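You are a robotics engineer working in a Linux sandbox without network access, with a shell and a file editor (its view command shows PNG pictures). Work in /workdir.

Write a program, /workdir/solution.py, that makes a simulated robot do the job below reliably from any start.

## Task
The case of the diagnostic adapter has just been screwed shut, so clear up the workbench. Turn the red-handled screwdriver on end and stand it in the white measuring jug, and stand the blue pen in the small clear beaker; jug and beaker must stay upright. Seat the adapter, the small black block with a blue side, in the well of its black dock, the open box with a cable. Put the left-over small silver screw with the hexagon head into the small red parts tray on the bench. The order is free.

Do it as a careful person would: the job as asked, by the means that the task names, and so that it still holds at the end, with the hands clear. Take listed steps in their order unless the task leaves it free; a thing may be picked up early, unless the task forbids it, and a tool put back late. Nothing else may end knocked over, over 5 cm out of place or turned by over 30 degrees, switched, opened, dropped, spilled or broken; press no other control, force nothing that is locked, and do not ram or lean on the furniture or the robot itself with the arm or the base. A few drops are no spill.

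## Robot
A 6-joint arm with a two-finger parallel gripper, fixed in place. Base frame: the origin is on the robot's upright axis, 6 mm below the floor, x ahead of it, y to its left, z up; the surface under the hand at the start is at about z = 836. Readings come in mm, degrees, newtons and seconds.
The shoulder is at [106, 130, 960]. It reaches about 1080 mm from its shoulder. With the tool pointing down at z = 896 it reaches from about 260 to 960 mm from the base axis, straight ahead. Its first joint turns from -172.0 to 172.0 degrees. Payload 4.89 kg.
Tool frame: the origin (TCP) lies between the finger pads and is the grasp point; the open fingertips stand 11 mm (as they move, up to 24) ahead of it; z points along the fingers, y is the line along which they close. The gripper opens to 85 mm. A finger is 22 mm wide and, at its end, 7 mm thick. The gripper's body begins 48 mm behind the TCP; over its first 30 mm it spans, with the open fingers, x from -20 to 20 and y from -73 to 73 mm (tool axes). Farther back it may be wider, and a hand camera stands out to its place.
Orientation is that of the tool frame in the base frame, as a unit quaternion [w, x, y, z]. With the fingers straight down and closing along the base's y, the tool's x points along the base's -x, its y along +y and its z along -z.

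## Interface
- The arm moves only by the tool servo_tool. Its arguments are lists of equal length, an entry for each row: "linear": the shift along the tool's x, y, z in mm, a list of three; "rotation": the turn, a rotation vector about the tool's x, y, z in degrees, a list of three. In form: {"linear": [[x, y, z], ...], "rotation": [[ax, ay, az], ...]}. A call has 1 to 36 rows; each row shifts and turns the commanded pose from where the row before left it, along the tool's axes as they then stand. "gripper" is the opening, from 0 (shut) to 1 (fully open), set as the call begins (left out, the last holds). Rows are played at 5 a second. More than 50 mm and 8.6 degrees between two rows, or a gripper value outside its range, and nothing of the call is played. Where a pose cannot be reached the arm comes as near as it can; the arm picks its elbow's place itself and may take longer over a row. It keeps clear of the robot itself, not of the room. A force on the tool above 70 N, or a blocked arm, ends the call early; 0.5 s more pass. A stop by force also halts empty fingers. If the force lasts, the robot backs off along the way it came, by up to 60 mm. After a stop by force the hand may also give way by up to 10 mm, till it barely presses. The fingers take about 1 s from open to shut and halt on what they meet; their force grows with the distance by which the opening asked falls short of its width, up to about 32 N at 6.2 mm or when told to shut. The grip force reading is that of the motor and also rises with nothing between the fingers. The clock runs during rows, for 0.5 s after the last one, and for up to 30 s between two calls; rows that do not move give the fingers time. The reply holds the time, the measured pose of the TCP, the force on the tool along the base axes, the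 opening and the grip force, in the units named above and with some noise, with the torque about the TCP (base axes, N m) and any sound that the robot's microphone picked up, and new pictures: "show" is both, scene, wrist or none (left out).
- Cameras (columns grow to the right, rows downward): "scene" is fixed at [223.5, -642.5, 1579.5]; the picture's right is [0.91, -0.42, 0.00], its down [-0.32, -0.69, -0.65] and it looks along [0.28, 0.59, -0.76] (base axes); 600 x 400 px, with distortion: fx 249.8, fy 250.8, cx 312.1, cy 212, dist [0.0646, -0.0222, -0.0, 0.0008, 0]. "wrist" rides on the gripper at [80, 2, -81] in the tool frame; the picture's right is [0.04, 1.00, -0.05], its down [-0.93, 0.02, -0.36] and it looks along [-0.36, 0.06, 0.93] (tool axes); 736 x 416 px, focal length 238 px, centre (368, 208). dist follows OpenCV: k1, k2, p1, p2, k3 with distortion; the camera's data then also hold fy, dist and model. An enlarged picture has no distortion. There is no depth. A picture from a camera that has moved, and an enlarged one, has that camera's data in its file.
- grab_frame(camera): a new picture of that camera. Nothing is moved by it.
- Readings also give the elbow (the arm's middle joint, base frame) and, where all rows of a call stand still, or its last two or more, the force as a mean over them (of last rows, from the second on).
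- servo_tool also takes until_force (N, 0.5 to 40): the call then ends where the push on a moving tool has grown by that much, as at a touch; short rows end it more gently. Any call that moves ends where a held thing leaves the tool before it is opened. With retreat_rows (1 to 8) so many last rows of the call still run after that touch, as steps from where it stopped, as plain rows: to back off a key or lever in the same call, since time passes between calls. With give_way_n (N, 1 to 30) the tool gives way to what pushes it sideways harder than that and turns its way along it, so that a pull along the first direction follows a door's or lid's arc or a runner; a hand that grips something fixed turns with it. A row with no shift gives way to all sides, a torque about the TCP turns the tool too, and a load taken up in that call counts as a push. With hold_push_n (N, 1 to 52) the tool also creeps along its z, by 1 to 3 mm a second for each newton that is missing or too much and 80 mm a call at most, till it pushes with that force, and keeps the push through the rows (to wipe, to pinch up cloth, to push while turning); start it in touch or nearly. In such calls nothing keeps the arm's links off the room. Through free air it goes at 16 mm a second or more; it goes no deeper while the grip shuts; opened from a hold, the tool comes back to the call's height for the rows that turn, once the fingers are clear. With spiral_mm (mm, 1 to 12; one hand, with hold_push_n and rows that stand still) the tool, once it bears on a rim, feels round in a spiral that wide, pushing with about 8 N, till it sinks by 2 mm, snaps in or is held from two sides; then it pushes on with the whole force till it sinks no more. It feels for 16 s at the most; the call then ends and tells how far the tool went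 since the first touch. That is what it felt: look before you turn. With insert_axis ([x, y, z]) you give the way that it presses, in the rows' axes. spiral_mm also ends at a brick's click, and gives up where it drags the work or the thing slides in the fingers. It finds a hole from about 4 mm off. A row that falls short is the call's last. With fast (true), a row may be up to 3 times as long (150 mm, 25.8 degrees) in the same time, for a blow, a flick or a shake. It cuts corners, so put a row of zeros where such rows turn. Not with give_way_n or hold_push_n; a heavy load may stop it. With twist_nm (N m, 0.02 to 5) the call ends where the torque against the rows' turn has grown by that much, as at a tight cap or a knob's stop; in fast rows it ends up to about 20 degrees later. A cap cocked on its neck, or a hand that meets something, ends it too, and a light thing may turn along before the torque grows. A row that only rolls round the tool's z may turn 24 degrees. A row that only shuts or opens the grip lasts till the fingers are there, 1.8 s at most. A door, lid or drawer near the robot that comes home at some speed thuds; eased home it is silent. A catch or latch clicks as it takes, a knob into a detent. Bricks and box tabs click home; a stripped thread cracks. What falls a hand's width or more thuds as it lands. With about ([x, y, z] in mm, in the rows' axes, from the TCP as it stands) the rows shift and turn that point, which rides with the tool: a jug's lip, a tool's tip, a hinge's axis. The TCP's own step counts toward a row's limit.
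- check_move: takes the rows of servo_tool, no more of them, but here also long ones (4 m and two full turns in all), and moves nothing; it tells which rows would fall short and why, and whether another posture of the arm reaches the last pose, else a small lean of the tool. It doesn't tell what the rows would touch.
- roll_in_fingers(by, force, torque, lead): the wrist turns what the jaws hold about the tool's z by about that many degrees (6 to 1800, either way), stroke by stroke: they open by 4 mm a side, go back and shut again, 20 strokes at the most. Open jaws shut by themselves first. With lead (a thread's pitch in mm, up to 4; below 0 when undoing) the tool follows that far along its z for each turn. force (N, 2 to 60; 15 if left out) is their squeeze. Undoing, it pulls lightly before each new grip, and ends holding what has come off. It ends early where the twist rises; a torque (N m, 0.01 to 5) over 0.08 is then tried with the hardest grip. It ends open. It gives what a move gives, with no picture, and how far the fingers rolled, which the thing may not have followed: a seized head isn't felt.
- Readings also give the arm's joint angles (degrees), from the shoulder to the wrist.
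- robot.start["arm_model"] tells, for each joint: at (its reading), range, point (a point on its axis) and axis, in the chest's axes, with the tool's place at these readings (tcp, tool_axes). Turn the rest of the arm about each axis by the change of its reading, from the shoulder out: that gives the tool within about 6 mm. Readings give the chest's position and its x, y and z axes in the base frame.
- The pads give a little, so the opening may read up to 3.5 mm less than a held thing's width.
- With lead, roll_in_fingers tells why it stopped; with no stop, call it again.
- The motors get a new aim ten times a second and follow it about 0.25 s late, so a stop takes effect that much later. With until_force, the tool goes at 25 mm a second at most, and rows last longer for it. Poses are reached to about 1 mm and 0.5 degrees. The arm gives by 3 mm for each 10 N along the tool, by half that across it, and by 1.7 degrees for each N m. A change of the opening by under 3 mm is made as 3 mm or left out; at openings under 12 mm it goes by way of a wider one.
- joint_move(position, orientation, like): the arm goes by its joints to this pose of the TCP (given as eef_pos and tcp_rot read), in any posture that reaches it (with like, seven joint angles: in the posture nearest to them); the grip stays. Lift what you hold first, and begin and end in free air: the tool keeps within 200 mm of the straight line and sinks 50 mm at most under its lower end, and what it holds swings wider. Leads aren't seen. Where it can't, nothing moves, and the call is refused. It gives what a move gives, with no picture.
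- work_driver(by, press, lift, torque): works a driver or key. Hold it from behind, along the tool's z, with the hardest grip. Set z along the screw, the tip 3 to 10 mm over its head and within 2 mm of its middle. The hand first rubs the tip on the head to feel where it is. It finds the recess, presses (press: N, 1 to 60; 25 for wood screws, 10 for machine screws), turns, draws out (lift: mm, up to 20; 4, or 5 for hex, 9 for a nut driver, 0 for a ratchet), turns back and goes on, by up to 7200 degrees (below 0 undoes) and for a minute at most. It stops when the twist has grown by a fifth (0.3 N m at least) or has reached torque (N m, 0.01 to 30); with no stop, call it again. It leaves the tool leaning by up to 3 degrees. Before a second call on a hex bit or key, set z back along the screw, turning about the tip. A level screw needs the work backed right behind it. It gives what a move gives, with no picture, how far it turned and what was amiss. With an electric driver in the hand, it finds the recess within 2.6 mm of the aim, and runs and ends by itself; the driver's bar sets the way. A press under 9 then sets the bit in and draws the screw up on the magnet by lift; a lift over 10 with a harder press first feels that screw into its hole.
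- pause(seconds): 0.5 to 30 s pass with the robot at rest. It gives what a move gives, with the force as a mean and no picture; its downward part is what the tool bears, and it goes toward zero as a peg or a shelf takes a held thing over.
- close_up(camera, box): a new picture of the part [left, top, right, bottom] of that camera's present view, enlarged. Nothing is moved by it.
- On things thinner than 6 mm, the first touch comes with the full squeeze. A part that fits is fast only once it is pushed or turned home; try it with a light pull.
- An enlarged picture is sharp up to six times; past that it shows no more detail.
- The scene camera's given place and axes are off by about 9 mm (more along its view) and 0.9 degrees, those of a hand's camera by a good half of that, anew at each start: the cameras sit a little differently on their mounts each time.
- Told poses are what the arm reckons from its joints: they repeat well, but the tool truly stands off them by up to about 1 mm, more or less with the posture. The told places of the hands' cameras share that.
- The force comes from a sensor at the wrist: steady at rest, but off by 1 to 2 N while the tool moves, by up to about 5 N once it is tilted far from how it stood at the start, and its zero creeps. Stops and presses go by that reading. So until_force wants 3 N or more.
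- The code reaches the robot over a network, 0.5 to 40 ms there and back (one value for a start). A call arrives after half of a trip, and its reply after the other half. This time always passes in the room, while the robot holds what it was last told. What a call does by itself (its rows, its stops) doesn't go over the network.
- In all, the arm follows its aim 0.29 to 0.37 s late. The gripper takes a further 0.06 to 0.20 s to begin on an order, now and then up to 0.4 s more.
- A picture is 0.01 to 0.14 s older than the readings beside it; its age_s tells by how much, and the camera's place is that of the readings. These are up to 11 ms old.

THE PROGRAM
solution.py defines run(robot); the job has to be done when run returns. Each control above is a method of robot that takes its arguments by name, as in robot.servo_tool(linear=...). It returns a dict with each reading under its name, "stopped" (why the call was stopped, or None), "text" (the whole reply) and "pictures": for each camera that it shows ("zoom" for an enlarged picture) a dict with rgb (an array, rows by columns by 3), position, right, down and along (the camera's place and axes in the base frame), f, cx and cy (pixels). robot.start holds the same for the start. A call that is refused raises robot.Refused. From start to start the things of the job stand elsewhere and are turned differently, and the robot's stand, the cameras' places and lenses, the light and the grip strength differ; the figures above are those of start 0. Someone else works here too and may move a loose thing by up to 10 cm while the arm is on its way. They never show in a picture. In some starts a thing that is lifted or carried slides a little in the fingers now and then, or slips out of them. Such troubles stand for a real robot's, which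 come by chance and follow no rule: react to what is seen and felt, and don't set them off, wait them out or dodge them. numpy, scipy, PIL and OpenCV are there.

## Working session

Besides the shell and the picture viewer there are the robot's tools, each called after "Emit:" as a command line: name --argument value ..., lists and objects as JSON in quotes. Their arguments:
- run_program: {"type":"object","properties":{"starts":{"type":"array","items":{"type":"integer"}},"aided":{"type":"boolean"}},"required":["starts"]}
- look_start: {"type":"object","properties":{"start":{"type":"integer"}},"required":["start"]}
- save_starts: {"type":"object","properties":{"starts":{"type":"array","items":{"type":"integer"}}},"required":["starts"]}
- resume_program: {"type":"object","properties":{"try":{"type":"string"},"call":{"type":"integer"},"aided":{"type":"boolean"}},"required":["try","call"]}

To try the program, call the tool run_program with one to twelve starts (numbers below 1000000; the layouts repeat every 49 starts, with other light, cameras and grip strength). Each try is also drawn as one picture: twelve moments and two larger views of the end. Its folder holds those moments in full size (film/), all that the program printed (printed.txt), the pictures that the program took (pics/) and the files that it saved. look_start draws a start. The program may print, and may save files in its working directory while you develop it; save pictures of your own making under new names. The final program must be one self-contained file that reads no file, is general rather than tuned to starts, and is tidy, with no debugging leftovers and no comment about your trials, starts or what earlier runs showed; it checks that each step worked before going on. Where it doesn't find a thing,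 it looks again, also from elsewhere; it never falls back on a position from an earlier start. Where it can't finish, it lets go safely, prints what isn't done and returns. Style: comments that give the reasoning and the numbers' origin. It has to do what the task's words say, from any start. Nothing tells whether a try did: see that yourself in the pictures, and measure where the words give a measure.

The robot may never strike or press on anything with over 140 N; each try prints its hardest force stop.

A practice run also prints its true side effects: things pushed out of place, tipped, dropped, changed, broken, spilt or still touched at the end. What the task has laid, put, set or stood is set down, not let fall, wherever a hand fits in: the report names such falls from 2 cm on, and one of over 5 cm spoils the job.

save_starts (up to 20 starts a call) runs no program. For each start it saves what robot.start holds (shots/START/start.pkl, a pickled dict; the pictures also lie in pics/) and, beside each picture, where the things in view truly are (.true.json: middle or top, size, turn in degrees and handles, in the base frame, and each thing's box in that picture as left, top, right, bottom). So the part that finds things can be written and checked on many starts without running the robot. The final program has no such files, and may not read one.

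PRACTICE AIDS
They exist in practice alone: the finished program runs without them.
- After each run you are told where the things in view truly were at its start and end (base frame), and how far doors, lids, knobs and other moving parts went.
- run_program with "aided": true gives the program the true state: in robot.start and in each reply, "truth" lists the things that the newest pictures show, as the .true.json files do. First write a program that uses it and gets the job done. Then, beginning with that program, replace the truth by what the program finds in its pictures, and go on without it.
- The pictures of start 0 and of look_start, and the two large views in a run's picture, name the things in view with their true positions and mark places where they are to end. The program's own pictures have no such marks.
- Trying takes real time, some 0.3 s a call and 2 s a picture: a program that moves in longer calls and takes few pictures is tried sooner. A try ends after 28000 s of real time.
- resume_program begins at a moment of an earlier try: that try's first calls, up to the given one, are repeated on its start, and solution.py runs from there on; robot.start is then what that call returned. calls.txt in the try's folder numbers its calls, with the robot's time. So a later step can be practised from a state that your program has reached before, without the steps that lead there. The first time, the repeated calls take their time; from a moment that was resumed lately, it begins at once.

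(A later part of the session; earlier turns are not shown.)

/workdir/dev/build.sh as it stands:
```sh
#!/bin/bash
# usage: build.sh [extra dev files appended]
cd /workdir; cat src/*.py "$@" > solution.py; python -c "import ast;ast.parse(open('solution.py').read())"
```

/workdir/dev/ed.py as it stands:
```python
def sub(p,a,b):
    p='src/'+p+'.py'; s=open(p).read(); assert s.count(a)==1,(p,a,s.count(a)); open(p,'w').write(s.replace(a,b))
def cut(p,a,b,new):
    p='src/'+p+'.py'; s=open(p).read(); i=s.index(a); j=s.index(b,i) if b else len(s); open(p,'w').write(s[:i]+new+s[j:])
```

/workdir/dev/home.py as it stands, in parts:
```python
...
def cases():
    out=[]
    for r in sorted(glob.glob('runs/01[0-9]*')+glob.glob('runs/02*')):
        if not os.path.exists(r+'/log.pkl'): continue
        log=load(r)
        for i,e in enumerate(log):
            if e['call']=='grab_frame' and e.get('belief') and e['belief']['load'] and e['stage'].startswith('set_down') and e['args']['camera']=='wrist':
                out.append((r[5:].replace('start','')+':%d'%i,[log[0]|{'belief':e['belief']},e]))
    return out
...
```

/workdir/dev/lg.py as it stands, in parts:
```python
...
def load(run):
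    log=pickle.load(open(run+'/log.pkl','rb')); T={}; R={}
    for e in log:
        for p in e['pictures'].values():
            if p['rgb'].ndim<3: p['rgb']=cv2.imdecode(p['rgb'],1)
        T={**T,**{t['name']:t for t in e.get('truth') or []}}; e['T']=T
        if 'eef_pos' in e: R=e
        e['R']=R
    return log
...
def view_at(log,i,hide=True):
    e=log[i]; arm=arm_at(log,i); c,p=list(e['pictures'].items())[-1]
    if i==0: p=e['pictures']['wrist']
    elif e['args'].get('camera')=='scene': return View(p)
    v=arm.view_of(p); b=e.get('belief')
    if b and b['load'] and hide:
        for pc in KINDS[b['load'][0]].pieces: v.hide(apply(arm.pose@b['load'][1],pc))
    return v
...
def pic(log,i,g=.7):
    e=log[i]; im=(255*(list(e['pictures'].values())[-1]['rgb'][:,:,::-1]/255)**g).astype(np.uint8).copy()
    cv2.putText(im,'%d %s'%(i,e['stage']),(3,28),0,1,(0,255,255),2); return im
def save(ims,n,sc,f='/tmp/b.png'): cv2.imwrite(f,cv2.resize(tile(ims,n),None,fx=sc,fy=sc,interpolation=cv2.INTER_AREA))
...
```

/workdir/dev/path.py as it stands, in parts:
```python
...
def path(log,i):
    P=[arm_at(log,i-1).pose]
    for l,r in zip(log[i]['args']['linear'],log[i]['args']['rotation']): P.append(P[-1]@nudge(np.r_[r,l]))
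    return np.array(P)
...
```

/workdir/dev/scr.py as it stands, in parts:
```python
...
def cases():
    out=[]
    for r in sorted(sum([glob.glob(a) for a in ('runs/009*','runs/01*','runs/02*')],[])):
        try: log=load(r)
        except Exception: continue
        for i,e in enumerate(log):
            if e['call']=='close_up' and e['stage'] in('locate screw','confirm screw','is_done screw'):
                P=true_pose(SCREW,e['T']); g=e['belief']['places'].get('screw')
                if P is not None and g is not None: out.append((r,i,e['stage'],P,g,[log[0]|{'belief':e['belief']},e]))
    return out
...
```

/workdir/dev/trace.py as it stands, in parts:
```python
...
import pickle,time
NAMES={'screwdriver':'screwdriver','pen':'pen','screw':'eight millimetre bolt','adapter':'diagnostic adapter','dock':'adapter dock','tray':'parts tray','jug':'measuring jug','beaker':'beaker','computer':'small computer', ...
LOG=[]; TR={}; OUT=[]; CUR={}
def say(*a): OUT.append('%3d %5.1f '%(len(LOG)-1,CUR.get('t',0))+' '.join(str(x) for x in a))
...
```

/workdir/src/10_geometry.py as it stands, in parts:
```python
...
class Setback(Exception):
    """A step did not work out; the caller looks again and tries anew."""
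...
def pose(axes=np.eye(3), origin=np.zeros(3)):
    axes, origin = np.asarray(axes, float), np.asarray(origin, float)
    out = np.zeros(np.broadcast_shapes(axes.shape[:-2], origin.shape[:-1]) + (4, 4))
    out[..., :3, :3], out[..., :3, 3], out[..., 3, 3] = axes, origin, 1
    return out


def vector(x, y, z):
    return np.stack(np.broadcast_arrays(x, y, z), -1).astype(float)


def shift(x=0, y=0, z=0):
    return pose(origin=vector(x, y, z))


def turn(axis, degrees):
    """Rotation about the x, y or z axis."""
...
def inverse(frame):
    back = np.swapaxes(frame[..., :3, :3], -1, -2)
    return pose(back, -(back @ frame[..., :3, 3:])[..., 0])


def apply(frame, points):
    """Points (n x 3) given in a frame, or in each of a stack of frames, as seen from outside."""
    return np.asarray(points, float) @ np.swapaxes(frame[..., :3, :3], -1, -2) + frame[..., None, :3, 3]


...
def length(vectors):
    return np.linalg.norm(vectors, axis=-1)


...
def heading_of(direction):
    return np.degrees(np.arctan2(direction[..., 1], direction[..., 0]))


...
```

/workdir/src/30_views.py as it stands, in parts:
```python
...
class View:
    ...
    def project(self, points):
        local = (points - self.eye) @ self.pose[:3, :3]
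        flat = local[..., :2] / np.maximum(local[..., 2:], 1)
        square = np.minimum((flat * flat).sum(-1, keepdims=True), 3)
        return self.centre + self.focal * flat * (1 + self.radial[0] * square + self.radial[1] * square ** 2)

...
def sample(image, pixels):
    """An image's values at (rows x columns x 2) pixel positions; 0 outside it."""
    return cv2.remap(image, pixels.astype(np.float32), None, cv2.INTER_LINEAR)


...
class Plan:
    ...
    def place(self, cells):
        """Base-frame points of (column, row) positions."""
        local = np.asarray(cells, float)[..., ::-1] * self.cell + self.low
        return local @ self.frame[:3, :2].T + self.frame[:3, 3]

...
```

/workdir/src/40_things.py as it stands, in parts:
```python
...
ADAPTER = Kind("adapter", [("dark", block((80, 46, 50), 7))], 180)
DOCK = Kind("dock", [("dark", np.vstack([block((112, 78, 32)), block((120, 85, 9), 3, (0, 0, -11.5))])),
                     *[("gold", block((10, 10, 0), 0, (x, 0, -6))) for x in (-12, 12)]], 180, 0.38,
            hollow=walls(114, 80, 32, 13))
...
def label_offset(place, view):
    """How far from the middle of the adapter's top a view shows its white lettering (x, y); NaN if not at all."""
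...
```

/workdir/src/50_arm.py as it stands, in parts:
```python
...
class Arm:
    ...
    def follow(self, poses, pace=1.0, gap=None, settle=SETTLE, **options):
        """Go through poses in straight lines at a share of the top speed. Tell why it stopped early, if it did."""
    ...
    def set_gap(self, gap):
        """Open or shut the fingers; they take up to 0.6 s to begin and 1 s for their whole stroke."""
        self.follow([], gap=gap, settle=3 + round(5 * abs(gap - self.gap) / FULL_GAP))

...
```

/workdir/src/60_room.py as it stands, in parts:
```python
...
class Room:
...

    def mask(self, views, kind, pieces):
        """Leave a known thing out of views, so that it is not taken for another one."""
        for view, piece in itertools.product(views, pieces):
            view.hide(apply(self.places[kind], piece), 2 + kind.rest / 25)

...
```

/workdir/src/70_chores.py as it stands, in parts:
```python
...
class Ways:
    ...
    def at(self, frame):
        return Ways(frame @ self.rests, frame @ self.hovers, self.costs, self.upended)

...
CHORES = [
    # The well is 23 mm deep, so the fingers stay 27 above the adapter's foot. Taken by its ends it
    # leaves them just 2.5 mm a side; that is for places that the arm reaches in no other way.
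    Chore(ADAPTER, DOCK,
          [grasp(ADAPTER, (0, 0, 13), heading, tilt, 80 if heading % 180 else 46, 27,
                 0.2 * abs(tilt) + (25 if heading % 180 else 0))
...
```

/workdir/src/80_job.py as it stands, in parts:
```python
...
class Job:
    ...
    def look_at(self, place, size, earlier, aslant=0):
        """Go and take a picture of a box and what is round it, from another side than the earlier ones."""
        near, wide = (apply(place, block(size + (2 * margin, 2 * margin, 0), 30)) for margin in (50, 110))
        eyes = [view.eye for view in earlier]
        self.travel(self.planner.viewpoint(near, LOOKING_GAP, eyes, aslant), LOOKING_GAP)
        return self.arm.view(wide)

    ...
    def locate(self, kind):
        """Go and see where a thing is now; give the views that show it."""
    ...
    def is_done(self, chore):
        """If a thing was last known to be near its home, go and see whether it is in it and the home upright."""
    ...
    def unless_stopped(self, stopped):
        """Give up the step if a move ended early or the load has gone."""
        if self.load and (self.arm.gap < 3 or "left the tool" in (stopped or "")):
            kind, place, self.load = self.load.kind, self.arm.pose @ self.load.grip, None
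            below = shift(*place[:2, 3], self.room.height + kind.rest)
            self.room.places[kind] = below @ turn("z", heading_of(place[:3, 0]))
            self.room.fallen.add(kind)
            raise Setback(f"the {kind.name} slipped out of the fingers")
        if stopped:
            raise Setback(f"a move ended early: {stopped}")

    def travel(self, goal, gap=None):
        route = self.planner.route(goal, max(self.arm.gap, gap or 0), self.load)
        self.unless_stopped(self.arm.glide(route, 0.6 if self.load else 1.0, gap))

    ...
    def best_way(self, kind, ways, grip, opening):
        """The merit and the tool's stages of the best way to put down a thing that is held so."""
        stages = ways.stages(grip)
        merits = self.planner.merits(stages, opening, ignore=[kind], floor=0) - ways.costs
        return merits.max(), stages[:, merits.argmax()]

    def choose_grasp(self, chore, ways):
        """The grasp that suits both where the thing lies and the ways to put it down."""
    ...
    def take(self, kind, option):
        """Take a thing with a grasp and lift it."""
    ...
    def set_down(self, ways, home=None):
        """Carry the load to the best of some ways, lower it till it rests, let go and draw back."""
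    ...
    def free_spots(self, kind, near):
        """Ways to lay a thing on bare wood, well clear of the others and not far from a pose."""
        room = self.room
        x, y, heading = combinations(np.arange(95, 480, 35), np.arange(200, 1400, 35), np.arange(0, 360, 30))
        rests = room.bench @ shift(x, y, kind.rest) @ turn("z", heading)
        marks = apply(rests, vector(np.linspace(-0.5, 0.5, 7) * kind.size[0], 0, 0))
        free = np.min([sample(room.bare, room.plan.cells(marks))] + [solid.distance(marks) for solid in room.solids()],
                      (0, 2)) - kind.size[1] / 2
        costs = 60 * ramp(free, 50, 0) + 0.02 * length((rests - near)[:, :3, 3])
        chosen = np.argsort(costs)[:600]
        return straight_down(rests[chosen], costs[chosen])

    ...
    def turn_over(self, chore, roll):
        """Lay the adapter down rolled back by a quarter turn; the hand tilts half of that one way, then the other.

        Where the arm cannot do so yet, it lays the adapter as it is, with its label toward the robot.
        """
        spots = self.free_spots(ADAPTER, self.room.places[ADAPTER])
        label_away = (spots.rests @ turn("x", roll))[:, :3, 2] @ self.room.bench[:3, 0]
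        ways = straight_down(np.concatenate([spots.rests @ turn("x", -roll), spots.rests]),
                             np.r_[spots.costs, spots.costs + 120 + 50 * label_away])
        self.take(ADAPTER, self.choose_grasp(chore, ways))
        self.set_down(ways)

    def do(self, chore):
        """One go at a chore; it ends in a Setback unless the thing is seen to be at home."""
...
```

View /tmp/b.png

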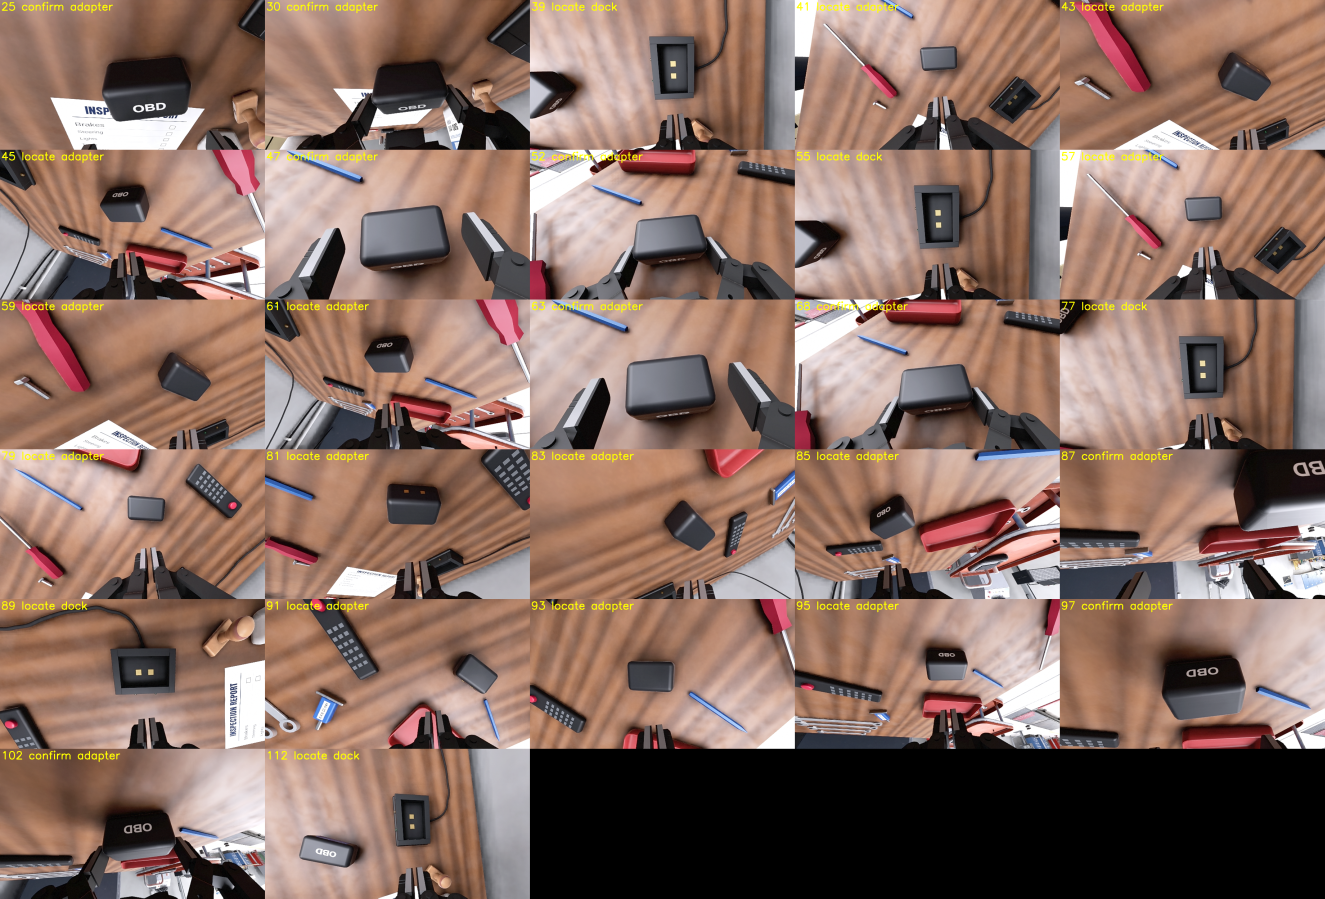

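```bash
cd /workdir && cat > dev/lab.py <<'E'
import sys; sys.path.insert(0,'dev')
from lg import *
import os
def cases():
    out=[]
    for r in sorted(glob.glob('runs/01[0-9]*')+glob.glob('runs/0[2-9]*')):
        if not os.path.exists(r+'/log.pkl'): continue
        log=load(r)
        for i,e in enumerate(log):
            if e['call']=='close_up' and e['stage'] in('locate adapter','is_done adapter') and 'diagnostic adapter' in e['T']:
                t=e['T']['diagnostic adapter']; b=log[i+1]['belief']['places']
                P=b.get('adapter') if e['stage'][0]=='l' else b['dock']@CHORES[0].ways.rests[0]
                if P is not None: out.append((r[5:].replace('start','')+':%d'%i,P,t['tilt']<20 and length(P[:3,3]-t['centre'])<7,[log[0]|{'belief':e['belief']},e]))
    return out
if len(sys.argv)>1: pickle.dump(cases(),open('/tmp/lab.pkl','wb'))
C=pickle.load(open('/tmp/lab.pkl','rb')); ims=[]; n=0
for name,P,up,log in C:
    v=view_at(log,1)
    for roll in(0,90,-90):
        o=label_offset(P@turn('x',roll),v); got=length(o)<8; n+=got
        if got!=(up and roll==0):
            x,y=np.meshgrid(np.arange(-32,32.1,.25),np.arange(-16,16.1,.25)); px=v.project(apply(P@turn('x',roll)@shift(z=25),vector(x,y,0)))
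            im=np.ascontiguousarray(sample(v.rgb,px)[:,:,::-1]); cv2.putText(im,'%s %s r%d up%d'%(name,log[1]['stage'][0],roll,up),(2,12),0,.45,(0,255,255)); cv2.putText(im,str(o.round(1)),(2,125),0,.45,(0,255,255)); ims.append(im)
print(len(C),n,len(ims)); save(ims[:30],5,1)
E
dev/build.sh dev/trace.py; python dev/lab.py 1
```

```text
243 199 11
```

View /tmp/b.png

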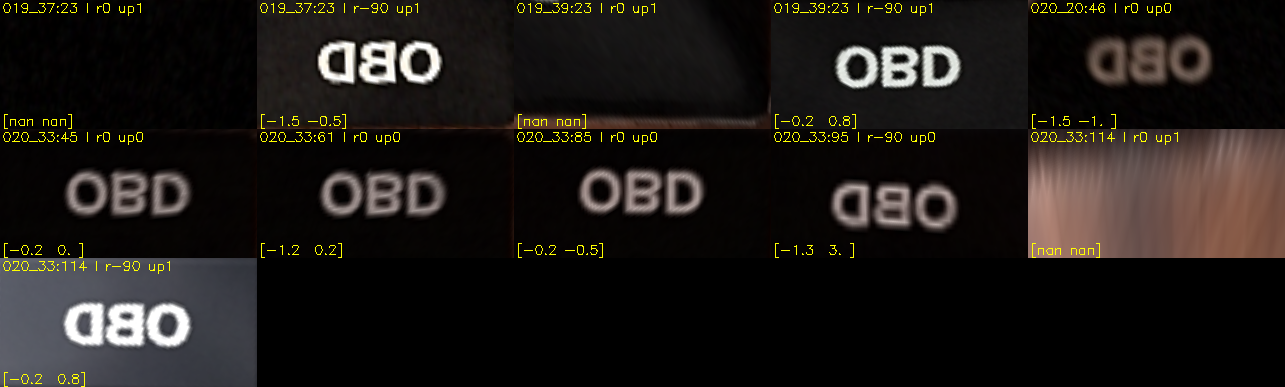

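```bash
cd /workdir && python - <<'E'
import sys; sys.path.insert(0,'dev')
from ed import *
sub('60_room','''    def mask(self, views''','''    def lose(self, kind, place):
        """Note that a thing now lies somehow, somewhere below a pose."""
        self.places[kind] = shift(*place[:2, 3], self.height + kind.rest) @ turn("z", heading_of(place[:3, 0]))
        self.fallen.add(kind)

    def mask(self, views''')
cut('80_job','            kind, place, self.load = self.load.kind','        if stopped:','''            load, self.load = self.load, None
            self.room.lose(load.kind, self.arm.pose @ load.grip)
            raise Setback(f"the {load.kind.name} slipped out of the fingers")
''')
sub('80_job','''        self.set_down(ways)
''','''        self.set_down(ways)
        self.room.lose(ADAPTER, self.room.places[ADAPTER])
''')
sub('80_job','np.argsort(costs)[:600]','np.argsort(costs)[:400]')
E
cat > /tmp/stage.py <<'E'
# dev only: lay the adapter on its side first, to exercise the recovery path
_up=Job.adapter_roll; ONCE=[]
def _roll(j,views):
    r=_up(j,views); say('  roll',r,TR['diagnostic adapter']['tilt'])
    if TR['diagnostic adapter']['tilt']>40: ONCE.append(1)
    if not ONCE: return 90 if j.room.places[ADAPTER][:3,1]@j.room.bench[:3,0]>0 else -90
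    return r
Job.adapter_roll=_roll
del CHORES[1:]
E
dev/build.sh dev/trace.py /tmp/stage.py
```

```text
(no output)
```

Emit:
run_program --starts '[33,29]' --aided true

```text
start 33: the program ran to its end; ended at 187 s after 87 calls; force stops 0; side effects: none; picture: runs/021_start33/film.png
truly, at the start (base frame, mm): screwdriver middle [568.0, -60.0, 838.0], turned 113.0 degrees; measuring jug middle [239.0, -371.0, 889.0], turned -169.0 degrees; pen middle [655.0, 61.0, 831.0], turned 140.0 degrees; beaker middle [791.0, -600.0, 864.0], turned -53.0 degrees; diagnostic adapter middle [762.0, -259.0, 851.0], turned -25.0 degrees; adapter dock well top [934.0, -247.0, 836.0], turned -140.0 degrees; adapter dock middle [934.0, -247.0, 842.0], turned -140.0 degrees; eight millimetre bolt middle [559.0, -171.0, 832.0], turned -49.0 degrees; parts tray middle [777.0, 177.0, 841.0], turned 159.0 degrees; sanitiser pump middle [791.0, -461.0, 1011.0], slid to -0.0 (shut 0.0, open 13.0); report sheet middle [630.0, -408.0, 827.0], its own corners [[454.0, -453.0, 826.0], [614.0, -589.0, 827.0], [806.0, -362.0, 827.0], [646.0, -227.0, 827.0]], 100% lying open
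truly, at the end (base frame, mm): screwdriver middle [568.0, -60.0, 838.0], turned 113.0 degrees; measuring jug middle [239.0, -371.0, 889.0], turned -169.0 degrees; pen middle [655.0, 61.0, 831.0], turned 140.0 degrees; beaker middle [791.0, -600.0, 864.0], turned -53.0 degrees; diagnostic adapter middle [934.0, -248.0, 861.0], turned -139.0 degrees; adapter dock middle [934.0, -247.0, 842.0], turned -140.0 degrees; eight millimetre bolt middle [559.0, -171.0, 832.0], turned -49.0 degrees; parts tray middle [777.0, 177.0, 841.0], turned 159.0 degrees; sanitiser pump middle [791.0, -461.0, 1011.0], slid to -0.0 (shut 0.0, open 13.0); report sheet middle [630.0, -408.0, 827.0], its own corners [[454.0, -453.0, 826.0], [614.0, -589.0, 827.0], [806.0, -362.0, 827.0], [646.0, -227.0, 827.0]], 100% lying open
truly, parts that move: sanitiser pump slides from 0 (shut) to 13 (open) mm: -0 at the start, -0 to -0 on the way, -0 at the end; computer power key slides from 0 (shut) to 4 (open) mm: -0 at the start, -0 to -0 on the way, -0 at the end; remote power key slides from 0 (shut) to 4 (open) mm: -0 at the start, -0 to -0 on the way, -0 at the end
Setback: the adapter had to be turned over first.
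Setback: the adapter had to be turned over first.
All four things are seen to be in their places.

start 29: the program ran to its end; ended at 204 s after 101 calls; force stops 0; side effects: none; picture: runs/021_start29/film.png
truly, at the start (base frame, mm): screwdriver middle [536.0, -86.0, 847.0], turned -162.0 degrees; measuring jug middle [298.0, -287.0, 898.0], turned 127.0 degrees; pen middle [633.0, -153.0, 839.0], turned 32.0 degrees; beaker middle [722.0, -761.0, 873.0], turned 32.0 degrees; diagnostic adapter middle [1024.0, -276.0, 860.0], turned -100.0 degrees; adapter dock well top [911.0, -119.0, 844.0], turned 33.0 degrees; adapter dock middle [911.0, -119.0, 851.0], turned 33.0 degrees; eight millimetre bolt middle [529.0, -305.0, 841.0], turned -141.0 degrees; parts tray middle [762.0, 109.0, 850.0], turned 163.0 degrees; computer power key middle [387.0, -646.0, 994.0], slid to -0.0 (shut 0.0, open 4.0); small computer middle [471.0, -714.0, 995.0], turned -129.0 degrees
truly, at the end (base frame, mm): screwdriver middle [536.0, -86.0, 847.0], turned -162.0 degrees; measuring jug middle [298.0, -287.0, 898.0], turned 127.0 degrees; pen middle [633.0, -153.0, 839.0], turned 32.0 degrees; beaker middle [722.0, -761.0, 873.0], turned 32.0 degrees; diagnostic adapter middle [912.0, -119.0, 870.0], turned -148.0 degrees; adapter dock well top [911.0, -119.0, 844.0], turned 33.0 degrees; adapter dock middle [911.0, -119.0, 851.0], turned 33.0 degrees; eight millimetre bolt middle [529.0, -305.0, 841.0], turned -141.0 degrees; parts tray middle [762.0, 109.0, 850.0], turned 163.0 degrees; computer power key middle [387.0, -646.0, 994.0], slid to -0.0 (shut 0.0, open 4.0); small computer middle [471.0, -714.0, 995.0], turned -129.0 degrees
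truly, parts that move: computer power key slides from 0 (shut) to 4 (open) mm: -0 at the start, -0 to -0 on the way, -0 at the end; sanitiser pump slides from 0 (shut) to 13 (open) mm: -0 at the start, -0 to -0 on the way, -0 at the end; remote power key slides from 0 (shut) to 4 (open) mm: -0 at the start, -0 to -0 on the way, -0 at the end
Setback: the adapter slipped out of the fingers.
Setback: the adapter had to be turned over first.
Setback: the adapter slipped out of the fingers.
All four things are seen to be in their places.
```

```bash
cd /workdir && for s in 33 29; do echo == $s; grep -E 'roll|grasp|SETBACK|MOVED' runs/021_start$s/trace.txt | cut -c1-100; done
```

```text
== 33
 23  45.4   roll 0 0
 23  45.4   grasp w 80 x -0 tilt 24 5.7s
 45 100.5   roll 90 90
 45 100.5   grasp w 80 x 0 tilt 32 7.0s
 66 148.3   roll 0 0
 66 148.3   grasp w 46 x 4 tilt 16 0.3s
== 29
 23  43.7   roll 0 0
 23  43.7   grasp w 80 x -0 tilt 40 0.6s
 34  67.5   SETBACK the adapter slipped out of the fingers
 42  81.2   roll 90 90
 42  81.2   grasp w 80 x 0 tilt 24 4.7s
 63 131.1   roll 0 0
 63 131.1   grasp w 46 x -0 tilt 0 0.5s
 73 150.6   SETBACK the adapter slipped out of the fingers
 79 159.7   roll 0 0
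 79 159.7   grasp w 46 x -0 tilt 0 0.6s
```

```bash
cd /workdir && cat > /tmp/stage2.py <<'E'
# dev only: let the adapter go over the dock's rim, to get pictures of how it may come to rest
def _do(j,c):
    places=j.room.places; rng=np.random.default_rng(int(abs(j.room.bench[0,3])*100))
    for n in range(5):
        j.locate(DOCK); j.locate(ADAPTER)
        ways=c.ways.at(places[DOCK]@shift(*rng.uniform(-1,1,2)*(45,35))@turn('z',rng.uniform(-25,25)))
        j.take(ADAPTER,j.choose_grasp(c,ways))
        j.travel(j.best_way(DOCK,ways,j.load.grip,60)[1][0]); j.load=None; j.arm.set_gap(85); j.arm.follow([shift(z=40)@j.arm.pose])
        j.room.lose(ADAPTER,j.arm.pose); d=j.is_done(c); t=TR['diagnostic adapter']; loc=apply(inverse(places[DOCK]),[t['centre']])[0]
        say('DROP',loc.round(),t['tilt'],t['foot_top_z'][1]-t['foot_top_z'][0],d)
        if loc[2]>11:
            V=[]; CUR['stage']='cocked'
            for _ in range(3): V.append(j.look_at(places[ADAPTER],ADAPTER.size,V))
            return
Job.do=_do
del CHORES[1:]
E
dev/build.sh dev/trace.py /tmp/stage2.py
```

```text
(no output)
```

Emit:
run_program --starts '[2,4,7,10,11,14,17,18]' --aided true

```text
start 2: the program ran to its end; ended at 89 s after 49 calls; force stops 0; side effects: none; picture: runs/022_start2/film.png
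truly, at the start (base frame, mm): screwdriver middle [516.0, -204.0, 845.0], turned 51.0 degrees; measuring jug middle [268.0, -434.0, 895.0], turned -27.0 degrees; pen middle [567.0, -247.0, 837.0], turned 51.0 degrees; beaker middle [660.0, -860.0, 870.0], turned 129.0 degrees; diagnostic adapter middle [697.0, -139.0, 858.0], turned -42.0 degrees; adapter dock well top [923.0, -156.0, 842.0], turned 135.0 degrees; adapter dock middle [923.0, -156.0, 849.0], turned 135.0 degrees; eight millimetre bolt middle [321.0, -269.0, 839.0], turned 126.0 degrees; parts tray middle [787.0, -19.0, 848.0], turned 57.0 degrees; computer power key middle [311.0, -709.0, 992.0], slid to -0.0 (shut 0.0, open 4.0); sanitiser pump middle [724.0, -583.0, 1017.0], slid to -0.0 (shut 0.0, open 13.0)
truly, at the end (base frame, mm): screwdriver middle [516.0, -204.0, 845.0], turned 51.0 degrees; measuring jug middle [268.0, -434.0, 895.0], turned -27.0 degrees; pen middle [567.0, -247.0, 837.0], turned 51.0 degrees; beaker middle [660.0, -860.0, 870.0], turned 129.0 degrees; diagnostic adapter middle [924.0, -187.0, 890.0], turned 114.0 degrees; adapter dock well top [923.0, -156.0, 842.0], turned 135.0 degrees; adapter dock middle [923.0, -156.0, 849.0], turned 135.0 degrees; eight millimetre bolt middle [321.0, -269.0, 839.0], turned 126.0 degrees; parts tray middle [787.0, -19.0, 848.0], turned 57.0 degrees; sanitiser pump middle [724.0, -583.0, 1017.0], slid to -0.0 (shut 0.0, open 13.0); computer power key middle [311.0, -709.0, 992.0], slid to -0.0 (shut 0.0, open 4.0)
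truly, parts that move: computer power key slides from 0 (shut) to 4 (open) mm: -0 at the start, -0 to -0 on the way, -0 at the end; sanitiser pump slides from 0 (shut) to 13 (open) mm: -0 at the start, -0 to -0 on the way, -0 at the end; remote power key slides from 0 (shut) to 4 (open) mm: -0 at the start, -0 to -0 on the way, -0 at the end
All four things are seen to be in their places.

start 4: the program ran to its end; ended at 88 s after 49 calls; force stops 0; side effects: none; picture: runs/022_start4/film.png
truly, at the start (base frame, mm): screwdriver middle [602.0, -110.0, 834.0], turned -78.0 degrees; measuring jug middle [324.0, -287.0, 885.0], turned 63.0 degrees; pen middle [517.0, -239.0, 827.0], turned 64.0 degrees; beaker middle [606.0, -641.0, 860.0], turned 42.0 degrees; diagnostic adapter middle [874.0, -312.0, 847.0], turned 46.0 degrees; adapter dock well top [799.0, -24.0, 831.0], turned 36.0 degrees; adapter dock middle [799.0, -24.0, 838.0], turned 36.0 degrees; eight millimetre bolt middle [430.0, -120.0, 828.0], turned 163.0 degrees; parts tray middle [735.0, 150.0, 837.0], turned -130.0 degrees
truly, at the end (base frame, mm): screwdriver middle [602.0, -110.0, 834.0], turned -78.0 degrees; measuring jug middle [324.0, -287.0, 885.0], turned 63.0 degrees; pen middle [517.0, -239.0, 827.0], turned 64.0 degrees; beaker middle [606.0, -641.0, 860.0], turned 42.0 degrees; diagnostic adapter middle [814.0, -48.0, 879.0], turned -132.0 degrees; adapter dock well top [799.0, -24.0, 831.0], turned 36.0 degrees; adapter dock middle [799.0, -24.0, 838.0], turned 36.0 degrees; eight millimetre bolt middle [430.0, -120.0, 828.0], turned 163.0 degrees; parts tray middle [735.0, 150.0, 837.0], turned -130.0 degrees
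truly, parts that move: computer power key slides from 0 (shut) to 4 (open) mm: -0 at the start, -0 to -0 on the way, -0 at the end; sanitiser pump slides from 0 (shut) to 13 (open) mm: -0 at the start, -0 to -0 on the way, -0 at the end; remote power key slides from 0 (shut) to 4 (open) mm: -0 at the start, -0 to -0 on the way, -0 at the end
All four things are seen to be in their places.

start 7: the program ran to its end; ended at 90 s after 48 calls; force stops 0; side effects: none; picture: runs/022_start7/film.png
truly, at the start (base frame, mm): screwdriver middle [353.0, 174.0, 851.0], turned 104.0 degrees; measuring jug middle [384.0, -262.0, 902.0], turned 82.0 degrees; pen middle [516.0, 157.0, 844.0], turned 48.0 degrees; beaker middle [882.0, -444.0, 877.0], turned -159.0 degrees; diagnostic adapter middle [748.0, 151.0, 864.0], turned -124.0 degrees; adapter dock well top [630.0, 292.0, 849.0], turned -26.0 degrees; adapter dock middle [630.0, 292.0, 855.0], turned -26.0 degrees; eight millimetre bolt middle [328.0, -52.0, 845.0], turned 53.0 degrees; parts tray middle [364.0, 457.0, 854.0], turned 78.0 degrees
truly, at the end (base frame, mm): screwdriver middle [353.0, 174.0, 851.0], turned 104.0 degrees; measuring jug middle [384.0, -262.0, 902.0], turned 82.0 degrees; pen middle [516.0, 157.0, 844.0], turned 48.0 degrees; beaker middle [882.0, -444.0, 877.0], turned -159.0 degrees; diagnostic adapter middle [637.0, 285.0, 893.0], turned -39.0 degrees; adapter dock well top [630.0, 292.0, 849.0], turned -26.0 degrees; adapter dock middle [630.0, 292.0, 855.0], turned -26.0 degrees; eight millimetre bolt middle [328.0, -52.0, 845.0], turned 53.0 degrees; parts tray middle [364.0, 457.0, 854.0], turned 78.0 degrees
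truly, parts that move: computer power key slides from 0 (shut) to 4 (open) mm: -0 at the start, -0 to -0 on the way, -0 at the end; sanitiser pump slides from 0 (shut) to 13 (open) mm: -0 at the start, -0 to -0 on the way, -0 at the end; remote power key slides from 0 (shut) to 4 (open) mm: -0 at the start, -0 to -0 on the way, -0 at the end; workbench left drawer slides from 0 (shut) to 440 (open) mm: 0 at the start, 0 to 0 on the way, 0 at the end
All four things are seen to be in their places.

start 10: the program ran to its end; ended at 89 s after 48 calls; force stops 0; side effects: none; picture: runs/022_start10/film.png
truly, at the start (base frame, mm): screwdriver middle [602.0, -38.0, 839.0], turned 119.0 degrees; measuring jug middle [325.0, -382.0, 890.0], turned 21.0 degrees; pen middle [807.0, -65.0, 832.0], turned -34.0 degrees; beaker middle [640.0, -704.0, 865.0], turned -154.0 degrees; diagnostic adapter middle [739.0, -268.0, 852.0], turned -26.0 degrees; adapter dock well top [916.0, -148.0, 837.0], turned 54.0 degrees; adapter dock middle [916.0, -148.0, 843.0], turned 54.0 degrees; eight millimetre bolt middle [701.0, -181.0, 834.0], turned 38.0 degrees; parts tray middle [838.0, 155.0, 842.0], turned 42.0 degrees
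truly, at the end (base frame, mm): screwdriver middle [602.0, -38.0, 839.0], turned 119.0 degrees; measuring jug middle [325.0, -382.0, 890.0], turned 21.0 degrees; pen middle [807.0, -65.0, 832.0], turned -34.0 degrees; beaker middle [640.0, -704.0, 865.0], turned -154.0 degrees; diagnostic adapter middle [909.0, -142.0, 880.0], turned 36.0 degrees; adapter dock well top [916.0, -147.0, 837.0], turned 54.0 degrees; adapter dock middle [916.0, -147.0, 843.0], turned 54.0 degrees; eight millimetre bolt middle [701.0, -181.0, 834.0], turned 38.0 degrees; parts tray middle [838.0, 155.0, 842.0], turned 42.0 degrees
truly, parts that move: computer power key slides from 0 (shut) to 4 (open) mm: -0 at the start, -0 to -0 on the way, -0 at the end; sanitiser pump slides from 0 (shut) to 13 (open) mm: -0 at the start, -0 to -0 on the way, -0 at the end; remote power key slides from 0 (shut) to 4 (open) mm: -0 at the start, -0 to -0 on the way, -0 at the end; workbench right drawer slides from 0 (shut) to 440 (open) mm: 0 at the start, 0 to 0 on the way, 0 at the end; workbench drawer lock turns from 0 (shut) to 90 (open) degrees: 90 at the start, 90 to 90 on the way, 90 at the end; workbench left drawer slides from 0 (shut) to 440 (open) mm: 0 at the start, 0 to 0 on the way, 0 at the end
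All four things are seen to be in their places.

start 11: the program ran to its end; ended at 91 s after 48 calls; force stops 0; side effects: none; picture: runs/022_start11/film.png
truly, at the start (base frame, mm): screwdriver middle [636.0, -39.0, 847.0], turned 129.0 degrees; measuring jug middle [305.0, -400.0, 898.0], turned -81.0 degrees; pen middle [810.0, -23.0, 840.0], turned 46.0 degrees; beaker middle [693.0, -648.0, 873.0], turned 76.0 degrees; diagnostic adapter middle [854.0, -303.0, 860.0], turned 26.0 degrees; adapter dock well top [969.0, -81.0, 845.0], turned 111.0 degrees; adapter dock middle [969.0, -81.0, 851.0], turned 111.0 degrees; eight millimetre bolt middle [584.0, -132.0, 842.0], turned -90.0 degrees; parts tray middle [801.0, 177.0, 850.0], turned -114.0 degrees
truly, at the end (base frame, mm): screwdriver middle [636.0, -39.0, 847.0], turned 129.0 degrees; measuring jug middle [305.0, -400.0, 898.0], turned -81.0 degrees; pen middle [810.0, -23.0, 840.0], turned 46.0 degrees; beaker middle [693.0, -648.0, 873.0], turned 76.0 degrees; diagnostic adapter middle [925.0, -55.0, 892.0], turned -69.0 degrees; adapter dock middle [969.0, -81.0, 851.0], turned 111.0 degrees; eight millimetre bolt middle [584.0, -132.0, 842.0], turned -90.0 degrees; parts tray middle [801.0, 177.0, 850.0], turned -114.0 degrees
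truly, parts that move: computer power key slides from 0 (shut) to 4 (open) mm: -0 at the start, -0 to -0 on the way, -0 at the end; sanitiser pump slides from 0 (shut) to 13 (open) mm: -0 at the start, -0 to -0 on the way, -0 at the end; remote power key slides from 0 (shut) to 4 (open) mm: -0 at the start, -0 to -0 on the way, -0 at the end; workbench right drawer slides from 0 (shut) to 440 (open) mm: 0 at the start, 0 to 0 on the way, 0 at the end; workbench left drawer slides from 0 (shut) to 440 (open) mm: 0 at the start, 0 to 0 on the way, 0 at the end; workbench drawer lock turns from 0 (shut) to 90 (open) degrees: 90 at the start, 90 to 90 on the way, 90 at the end
All four things are seen to be in their places.

start 14: the program ran to its end; ended at 103 s after 62 calls; force stops 0; side effects: none; picture: runs/022_start14/film.png
truly, at the start (base frame, mm): screwdriver middle [626.0, -87.0, 847.0], turned 23.0 degrees; measuring jug middle [303.0, -324.0, 898.0], turned -147.0 degrees; pen middle [727.0, -159.0, 840.0], turned 52.0 degrees; beaker middle [800.0, -548.0, 873.0], turned 23.0 degrees; diagnostic adapter middle [786.0, -227.0, 860.0], turned 36.0 degrees; adapter dock well top [775.0, -7.0, 844.0], turned 135.0 degrees; adapter dock middle [775.0, -7.0, 851.0], turned 135.0 degrees; eight millimetre bolt middle [442.0, -324.0, 841.0], turned 154.0 degrees; parts tray middle [725.0, 217.0, 850.0], turned 47.0 degrees
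truly, at the end (base frame, mm): screwdriver middle [626.0, -87.0, 847.0], turned 23.0 degrees; measuring jug middle [303.0, -324.0, 898.0], turned -147.0 degrees; pen middle [727.0, -159.0, 840.0], turned 52.0 degrees; beaker middle [800.0, -548.0, 873.0], turned 23.0 degrees; diagnostic adapter middle [811.0, -15.0, 892.0], turned 115.0 degrees; adapter dock well top [775.0, -7.0, 844.0], turned 135.0 degrees; adapter dock middle [775.0, -7.0, 851.0], turned 135.0 degrees; eight millimetre bolt middle [442.0, -324.0, 841.0], turned 154.0 degrees; parts tray middle [725.0, 217.0, 850.0], turned 47.0 degrees
truly, parts that move: computer power key slides from 0 (shut) to 4 (open) mm: -0 at the start, -0 to -0 on the way, -0 at the end; sanitiser pump slides from 0 (shut) to 13 (open) mm: -0 at the start, -0 to -0 on the way, -0 at the end; remote power key slides from 0 (shut) to 4 (open) mm: -0 at the start, -0 to -0 on the way, -0 at the end
Setback: the adapter seems to have been moved.
All four things are seen to be in their places.

start 17: the program ran to its end; ended at 103 s after 62 calls; force stops 0; side effects: none; picture: runs/022_start17/film.png
truly, at the start (base frame, mm): screwdriver middle [567.0, -114.0, 837.0], turned 16.0 degrees; measuring jug middle [225.0, -331.0, 888.0], turned -160.0 degrees; pen middle [496.0, -56.0, 830.0], turned 41.0 degrees; beaker middle [592.0, -673.0, 863.0], turned 31.0 degrees; diagnostic adapter middle [884.0, -313.0, 850.0], turned 119.0 degrees; adapter dock well top [888.0, -177.0, 835.0], turned -45.0 degrees; adapter dock middle [888.0, -177.0, 841.0], turned -45.0 degrees; eight millimetre bolt middle [395.0, -257.0, 831.0], turned 133.0 degrees; parts tray middle [744.0, 61.0, 840.0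], turned 170.0 degrees; sanitiser pump middle [726.0, -510.0, 1010.0], slid to -0.0 (shut 0.0, open 13.0); report sheet middle [568.0, -448.0, 826.0], its own corners [[390.0, -486.0, 825.0], [543.0, -629.0, 826.0], [746.0, -411.0, 826.0], [592.0, -268.0, 826.0]], 100% lying open; sanitiser bottle middle [734.0, -518.0, 903.0], turned -132.0 degrees
truly, at the end (base frame, mm): screwdriver middle [567.0, -114.0, 837.0], turned 16.0 degrees; measuring jug middle [225.0, -331.0, 888.0], turned -160.0 degrees; pen middle [496.0, -56.0, 830.0], turned 41.0 degrees; beaker middle [592.0, -673.0, 863.0], turned 31.0 degrees; diagnostic adapter middle [874.0, -207.0, 882.0], turned 121.0 degrees; adapter dock well top [888.0, -177.0, 835.0], turned -45.0 degrees; adapter dock middle [888.0, -177.0, 841.0], turned -45.0 degrees; eight millimetre bolt middle [395.0, -257.0, 831.0], turned 133.0 degrees; parts tray middle [744.0, 61.0, 840.0], turned 170.0 degrees; sanitiser pump middle [726.0, -510.0, 1010.0], slid to -0.0 (shut 0.0, open 13.0); report sheet middle [568.0, -448.0, 826.0], its own corners [[390.0, -486.0, 825.0], [543.0, -629.0, 826.0], [746.0, -411.0, 826.0], [592.0, -268.0, 826.0]], 100% lying open; sanitiser bottle middle [734.0, -518.0, 903.0], turned -132.0 degrees
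truly, parts that move: sanitiser pump slides from 0 (shut) to 13 (open) mm: -0 at the start, -0 to -0 on the way, -0 at the end; computer power key slides from 0 (shut) to 4 (open) mm: -0 at the start, -0 to -0 on the way, -0 at the end; workbench right drawer slides from 0 (shut) to 440 (open) mm: 0 at the start, 0 to 0 on the way, 0 at the end; remote power key slides from 0 (shut) to 4 (open) mm: -0 at the start, -0 to -0 on the way, -0 at the end; workbench left drawer slides from 0 (shut) to 440 (open) mm: 0 at the start, 0 to 0 on the way, 0 at the end
Setback: the adapter seems to have been moved.
All four things are seen to be in their places.

start 18: the program ran to its end; ended at 83 s after 48 calls; force stops 0; side effects: none; picture: runs/022_start18/film.png
truly, at the start (base frame, mm): screwdriver middle [538.0, -167.0, 843.0], turned -101.0 degrees; measuring jug middle [259.0, -448.0, 894.0], turned 54.0 degrees; pen middle [634.0, -254.0, 836.0], turned -172.0 degrees; beaker middle [491.0, -744.0, 869.0], turned -65.0 degrees; diagnostic adapter middle [412.0, -303.0, 856.0], turned 131.0 degrees; adapter dock well top [668.0, -21.0, 841.0], turned 17.0 degrees; adapter dock middle [668.0, -21.0, 847.0], turned 17.0 degrees; eight millimetre bolt middle [406.0, -103.0, 838.0], turned -105.0 degrees; parts tray middle [513.0, 58.0, 846.0], turned -133.0 degrees; sanitiser pump middle [610.0, -565.0, 1016.0], slid to -0.0 (shut 0.0, open 13.0)
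truly, at the end (base frame, mm): screwdriver middle [538.0, -167.0, 843.0], turned -101.0 degrees; measuring jug middle [259.0, -448.0, 894.0], turned 54.0 degrees; pen middle [634.0, -254.0, 836.0], turned -172.0 degrees; beaker middle [491.0, -744.0, 869.0], turned -65.0 degrees; diagnostic adapter middle [627.0, 2.0, 888.0], turned -166.0 degrees; adapter dock well top [668.0, -21.0, 841.0], turned 17.0 degrees; adapter dock middle [668.0, -21.0, 847.0], turned 17.0 degrees; eight millimetre bolt middle [406.0, -103.0, 838.0], turned -105.0 degrees; parts tray middle [513.0, 58.0, 846.0], turned -133.0 degrees; sanitiser pump middle [610.0, -565.0, 1016.0], slid to -0.0 (shut 0.0, open 13.0)
truly, parts that move: sanitiser pump slides from 0 (shut) to 13 (open) mm: -0 at the start, -0 to -0 on the way, -0 at the end; computer power key slides from 0 (shut) to 4 (open) mm: -0 at the start, -0 to -0 on the way, -0 at the end; remote power key slides from 0 (shut) to 4 (open) mm: -0 at the start, -0 to -0 on the way, -0 at the end; workbench left drawer slides from 0 (shut) to 440 (open) mm: 0 at the start, 0 to 0 on the way, 0 at the end; workbench right drawer slides from 0 (shut) to 440 (open) mm: 0 at the start, 0 to 0 on the way, 0 at the end; workbench drawer lock turns from 0 (shut) to 90 (open) degrees: 90 at the start, 90 to 90 on the way, 90 at the end
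All four things are seen to be in their places.
```

```bash
cd /workdir && grep DROP runs/022*/trace.txt | cut -c6-100; python - <<'E'
import sys; sys.path.insert(0,'dev')
from lg import *
ims=[]
for r in sorted(glob.glob('runs/022*')):
    log=load(r)
    for i,e in enumerate(log):
        if e['pictures'] and e['stage']=='cocked':
            c=view_at(log,i).project(np.array(e['T']['diagnostic adapter']['centre'])).astype(int); ims.append(cv2.copyMakeBorder(pic(log,i),120,120,120,120,0)[c[1]:c[1]+240,c[0]:c[0]+240])
save(ims,6,.85)
E
```

```text
022_start10/trace.txt: 41  74.4 DROP [ 1.  9. 35.] 62 85.0 False
022_start11/trace.txt: 41  79.1 DROP [40. 32. 40.] 0 50.0 False
022_start14/trace.txt: 55  90.9 DROP [31. 20. 41.] 0 50.0 False
022_start17/trace.txt: 55  91.4 DROP [ 11. -31.  40.] 0 50.0 False
022_start18/trace.txt: 41  72.7 DROP [-32.  35.  40.] 0 50.0 False
022_start2/trace.txt: 42  75.9 DROP [ 22. -22.  42.] 0 50.0 False
022_start4/trace.txt: 42  77.4 DROP [ -2. -27.  40.] 0 50.0 False
022_start7/trace.txt: 41  79.6 DROP [-8.  4. 37.] 75 76.0 False
```

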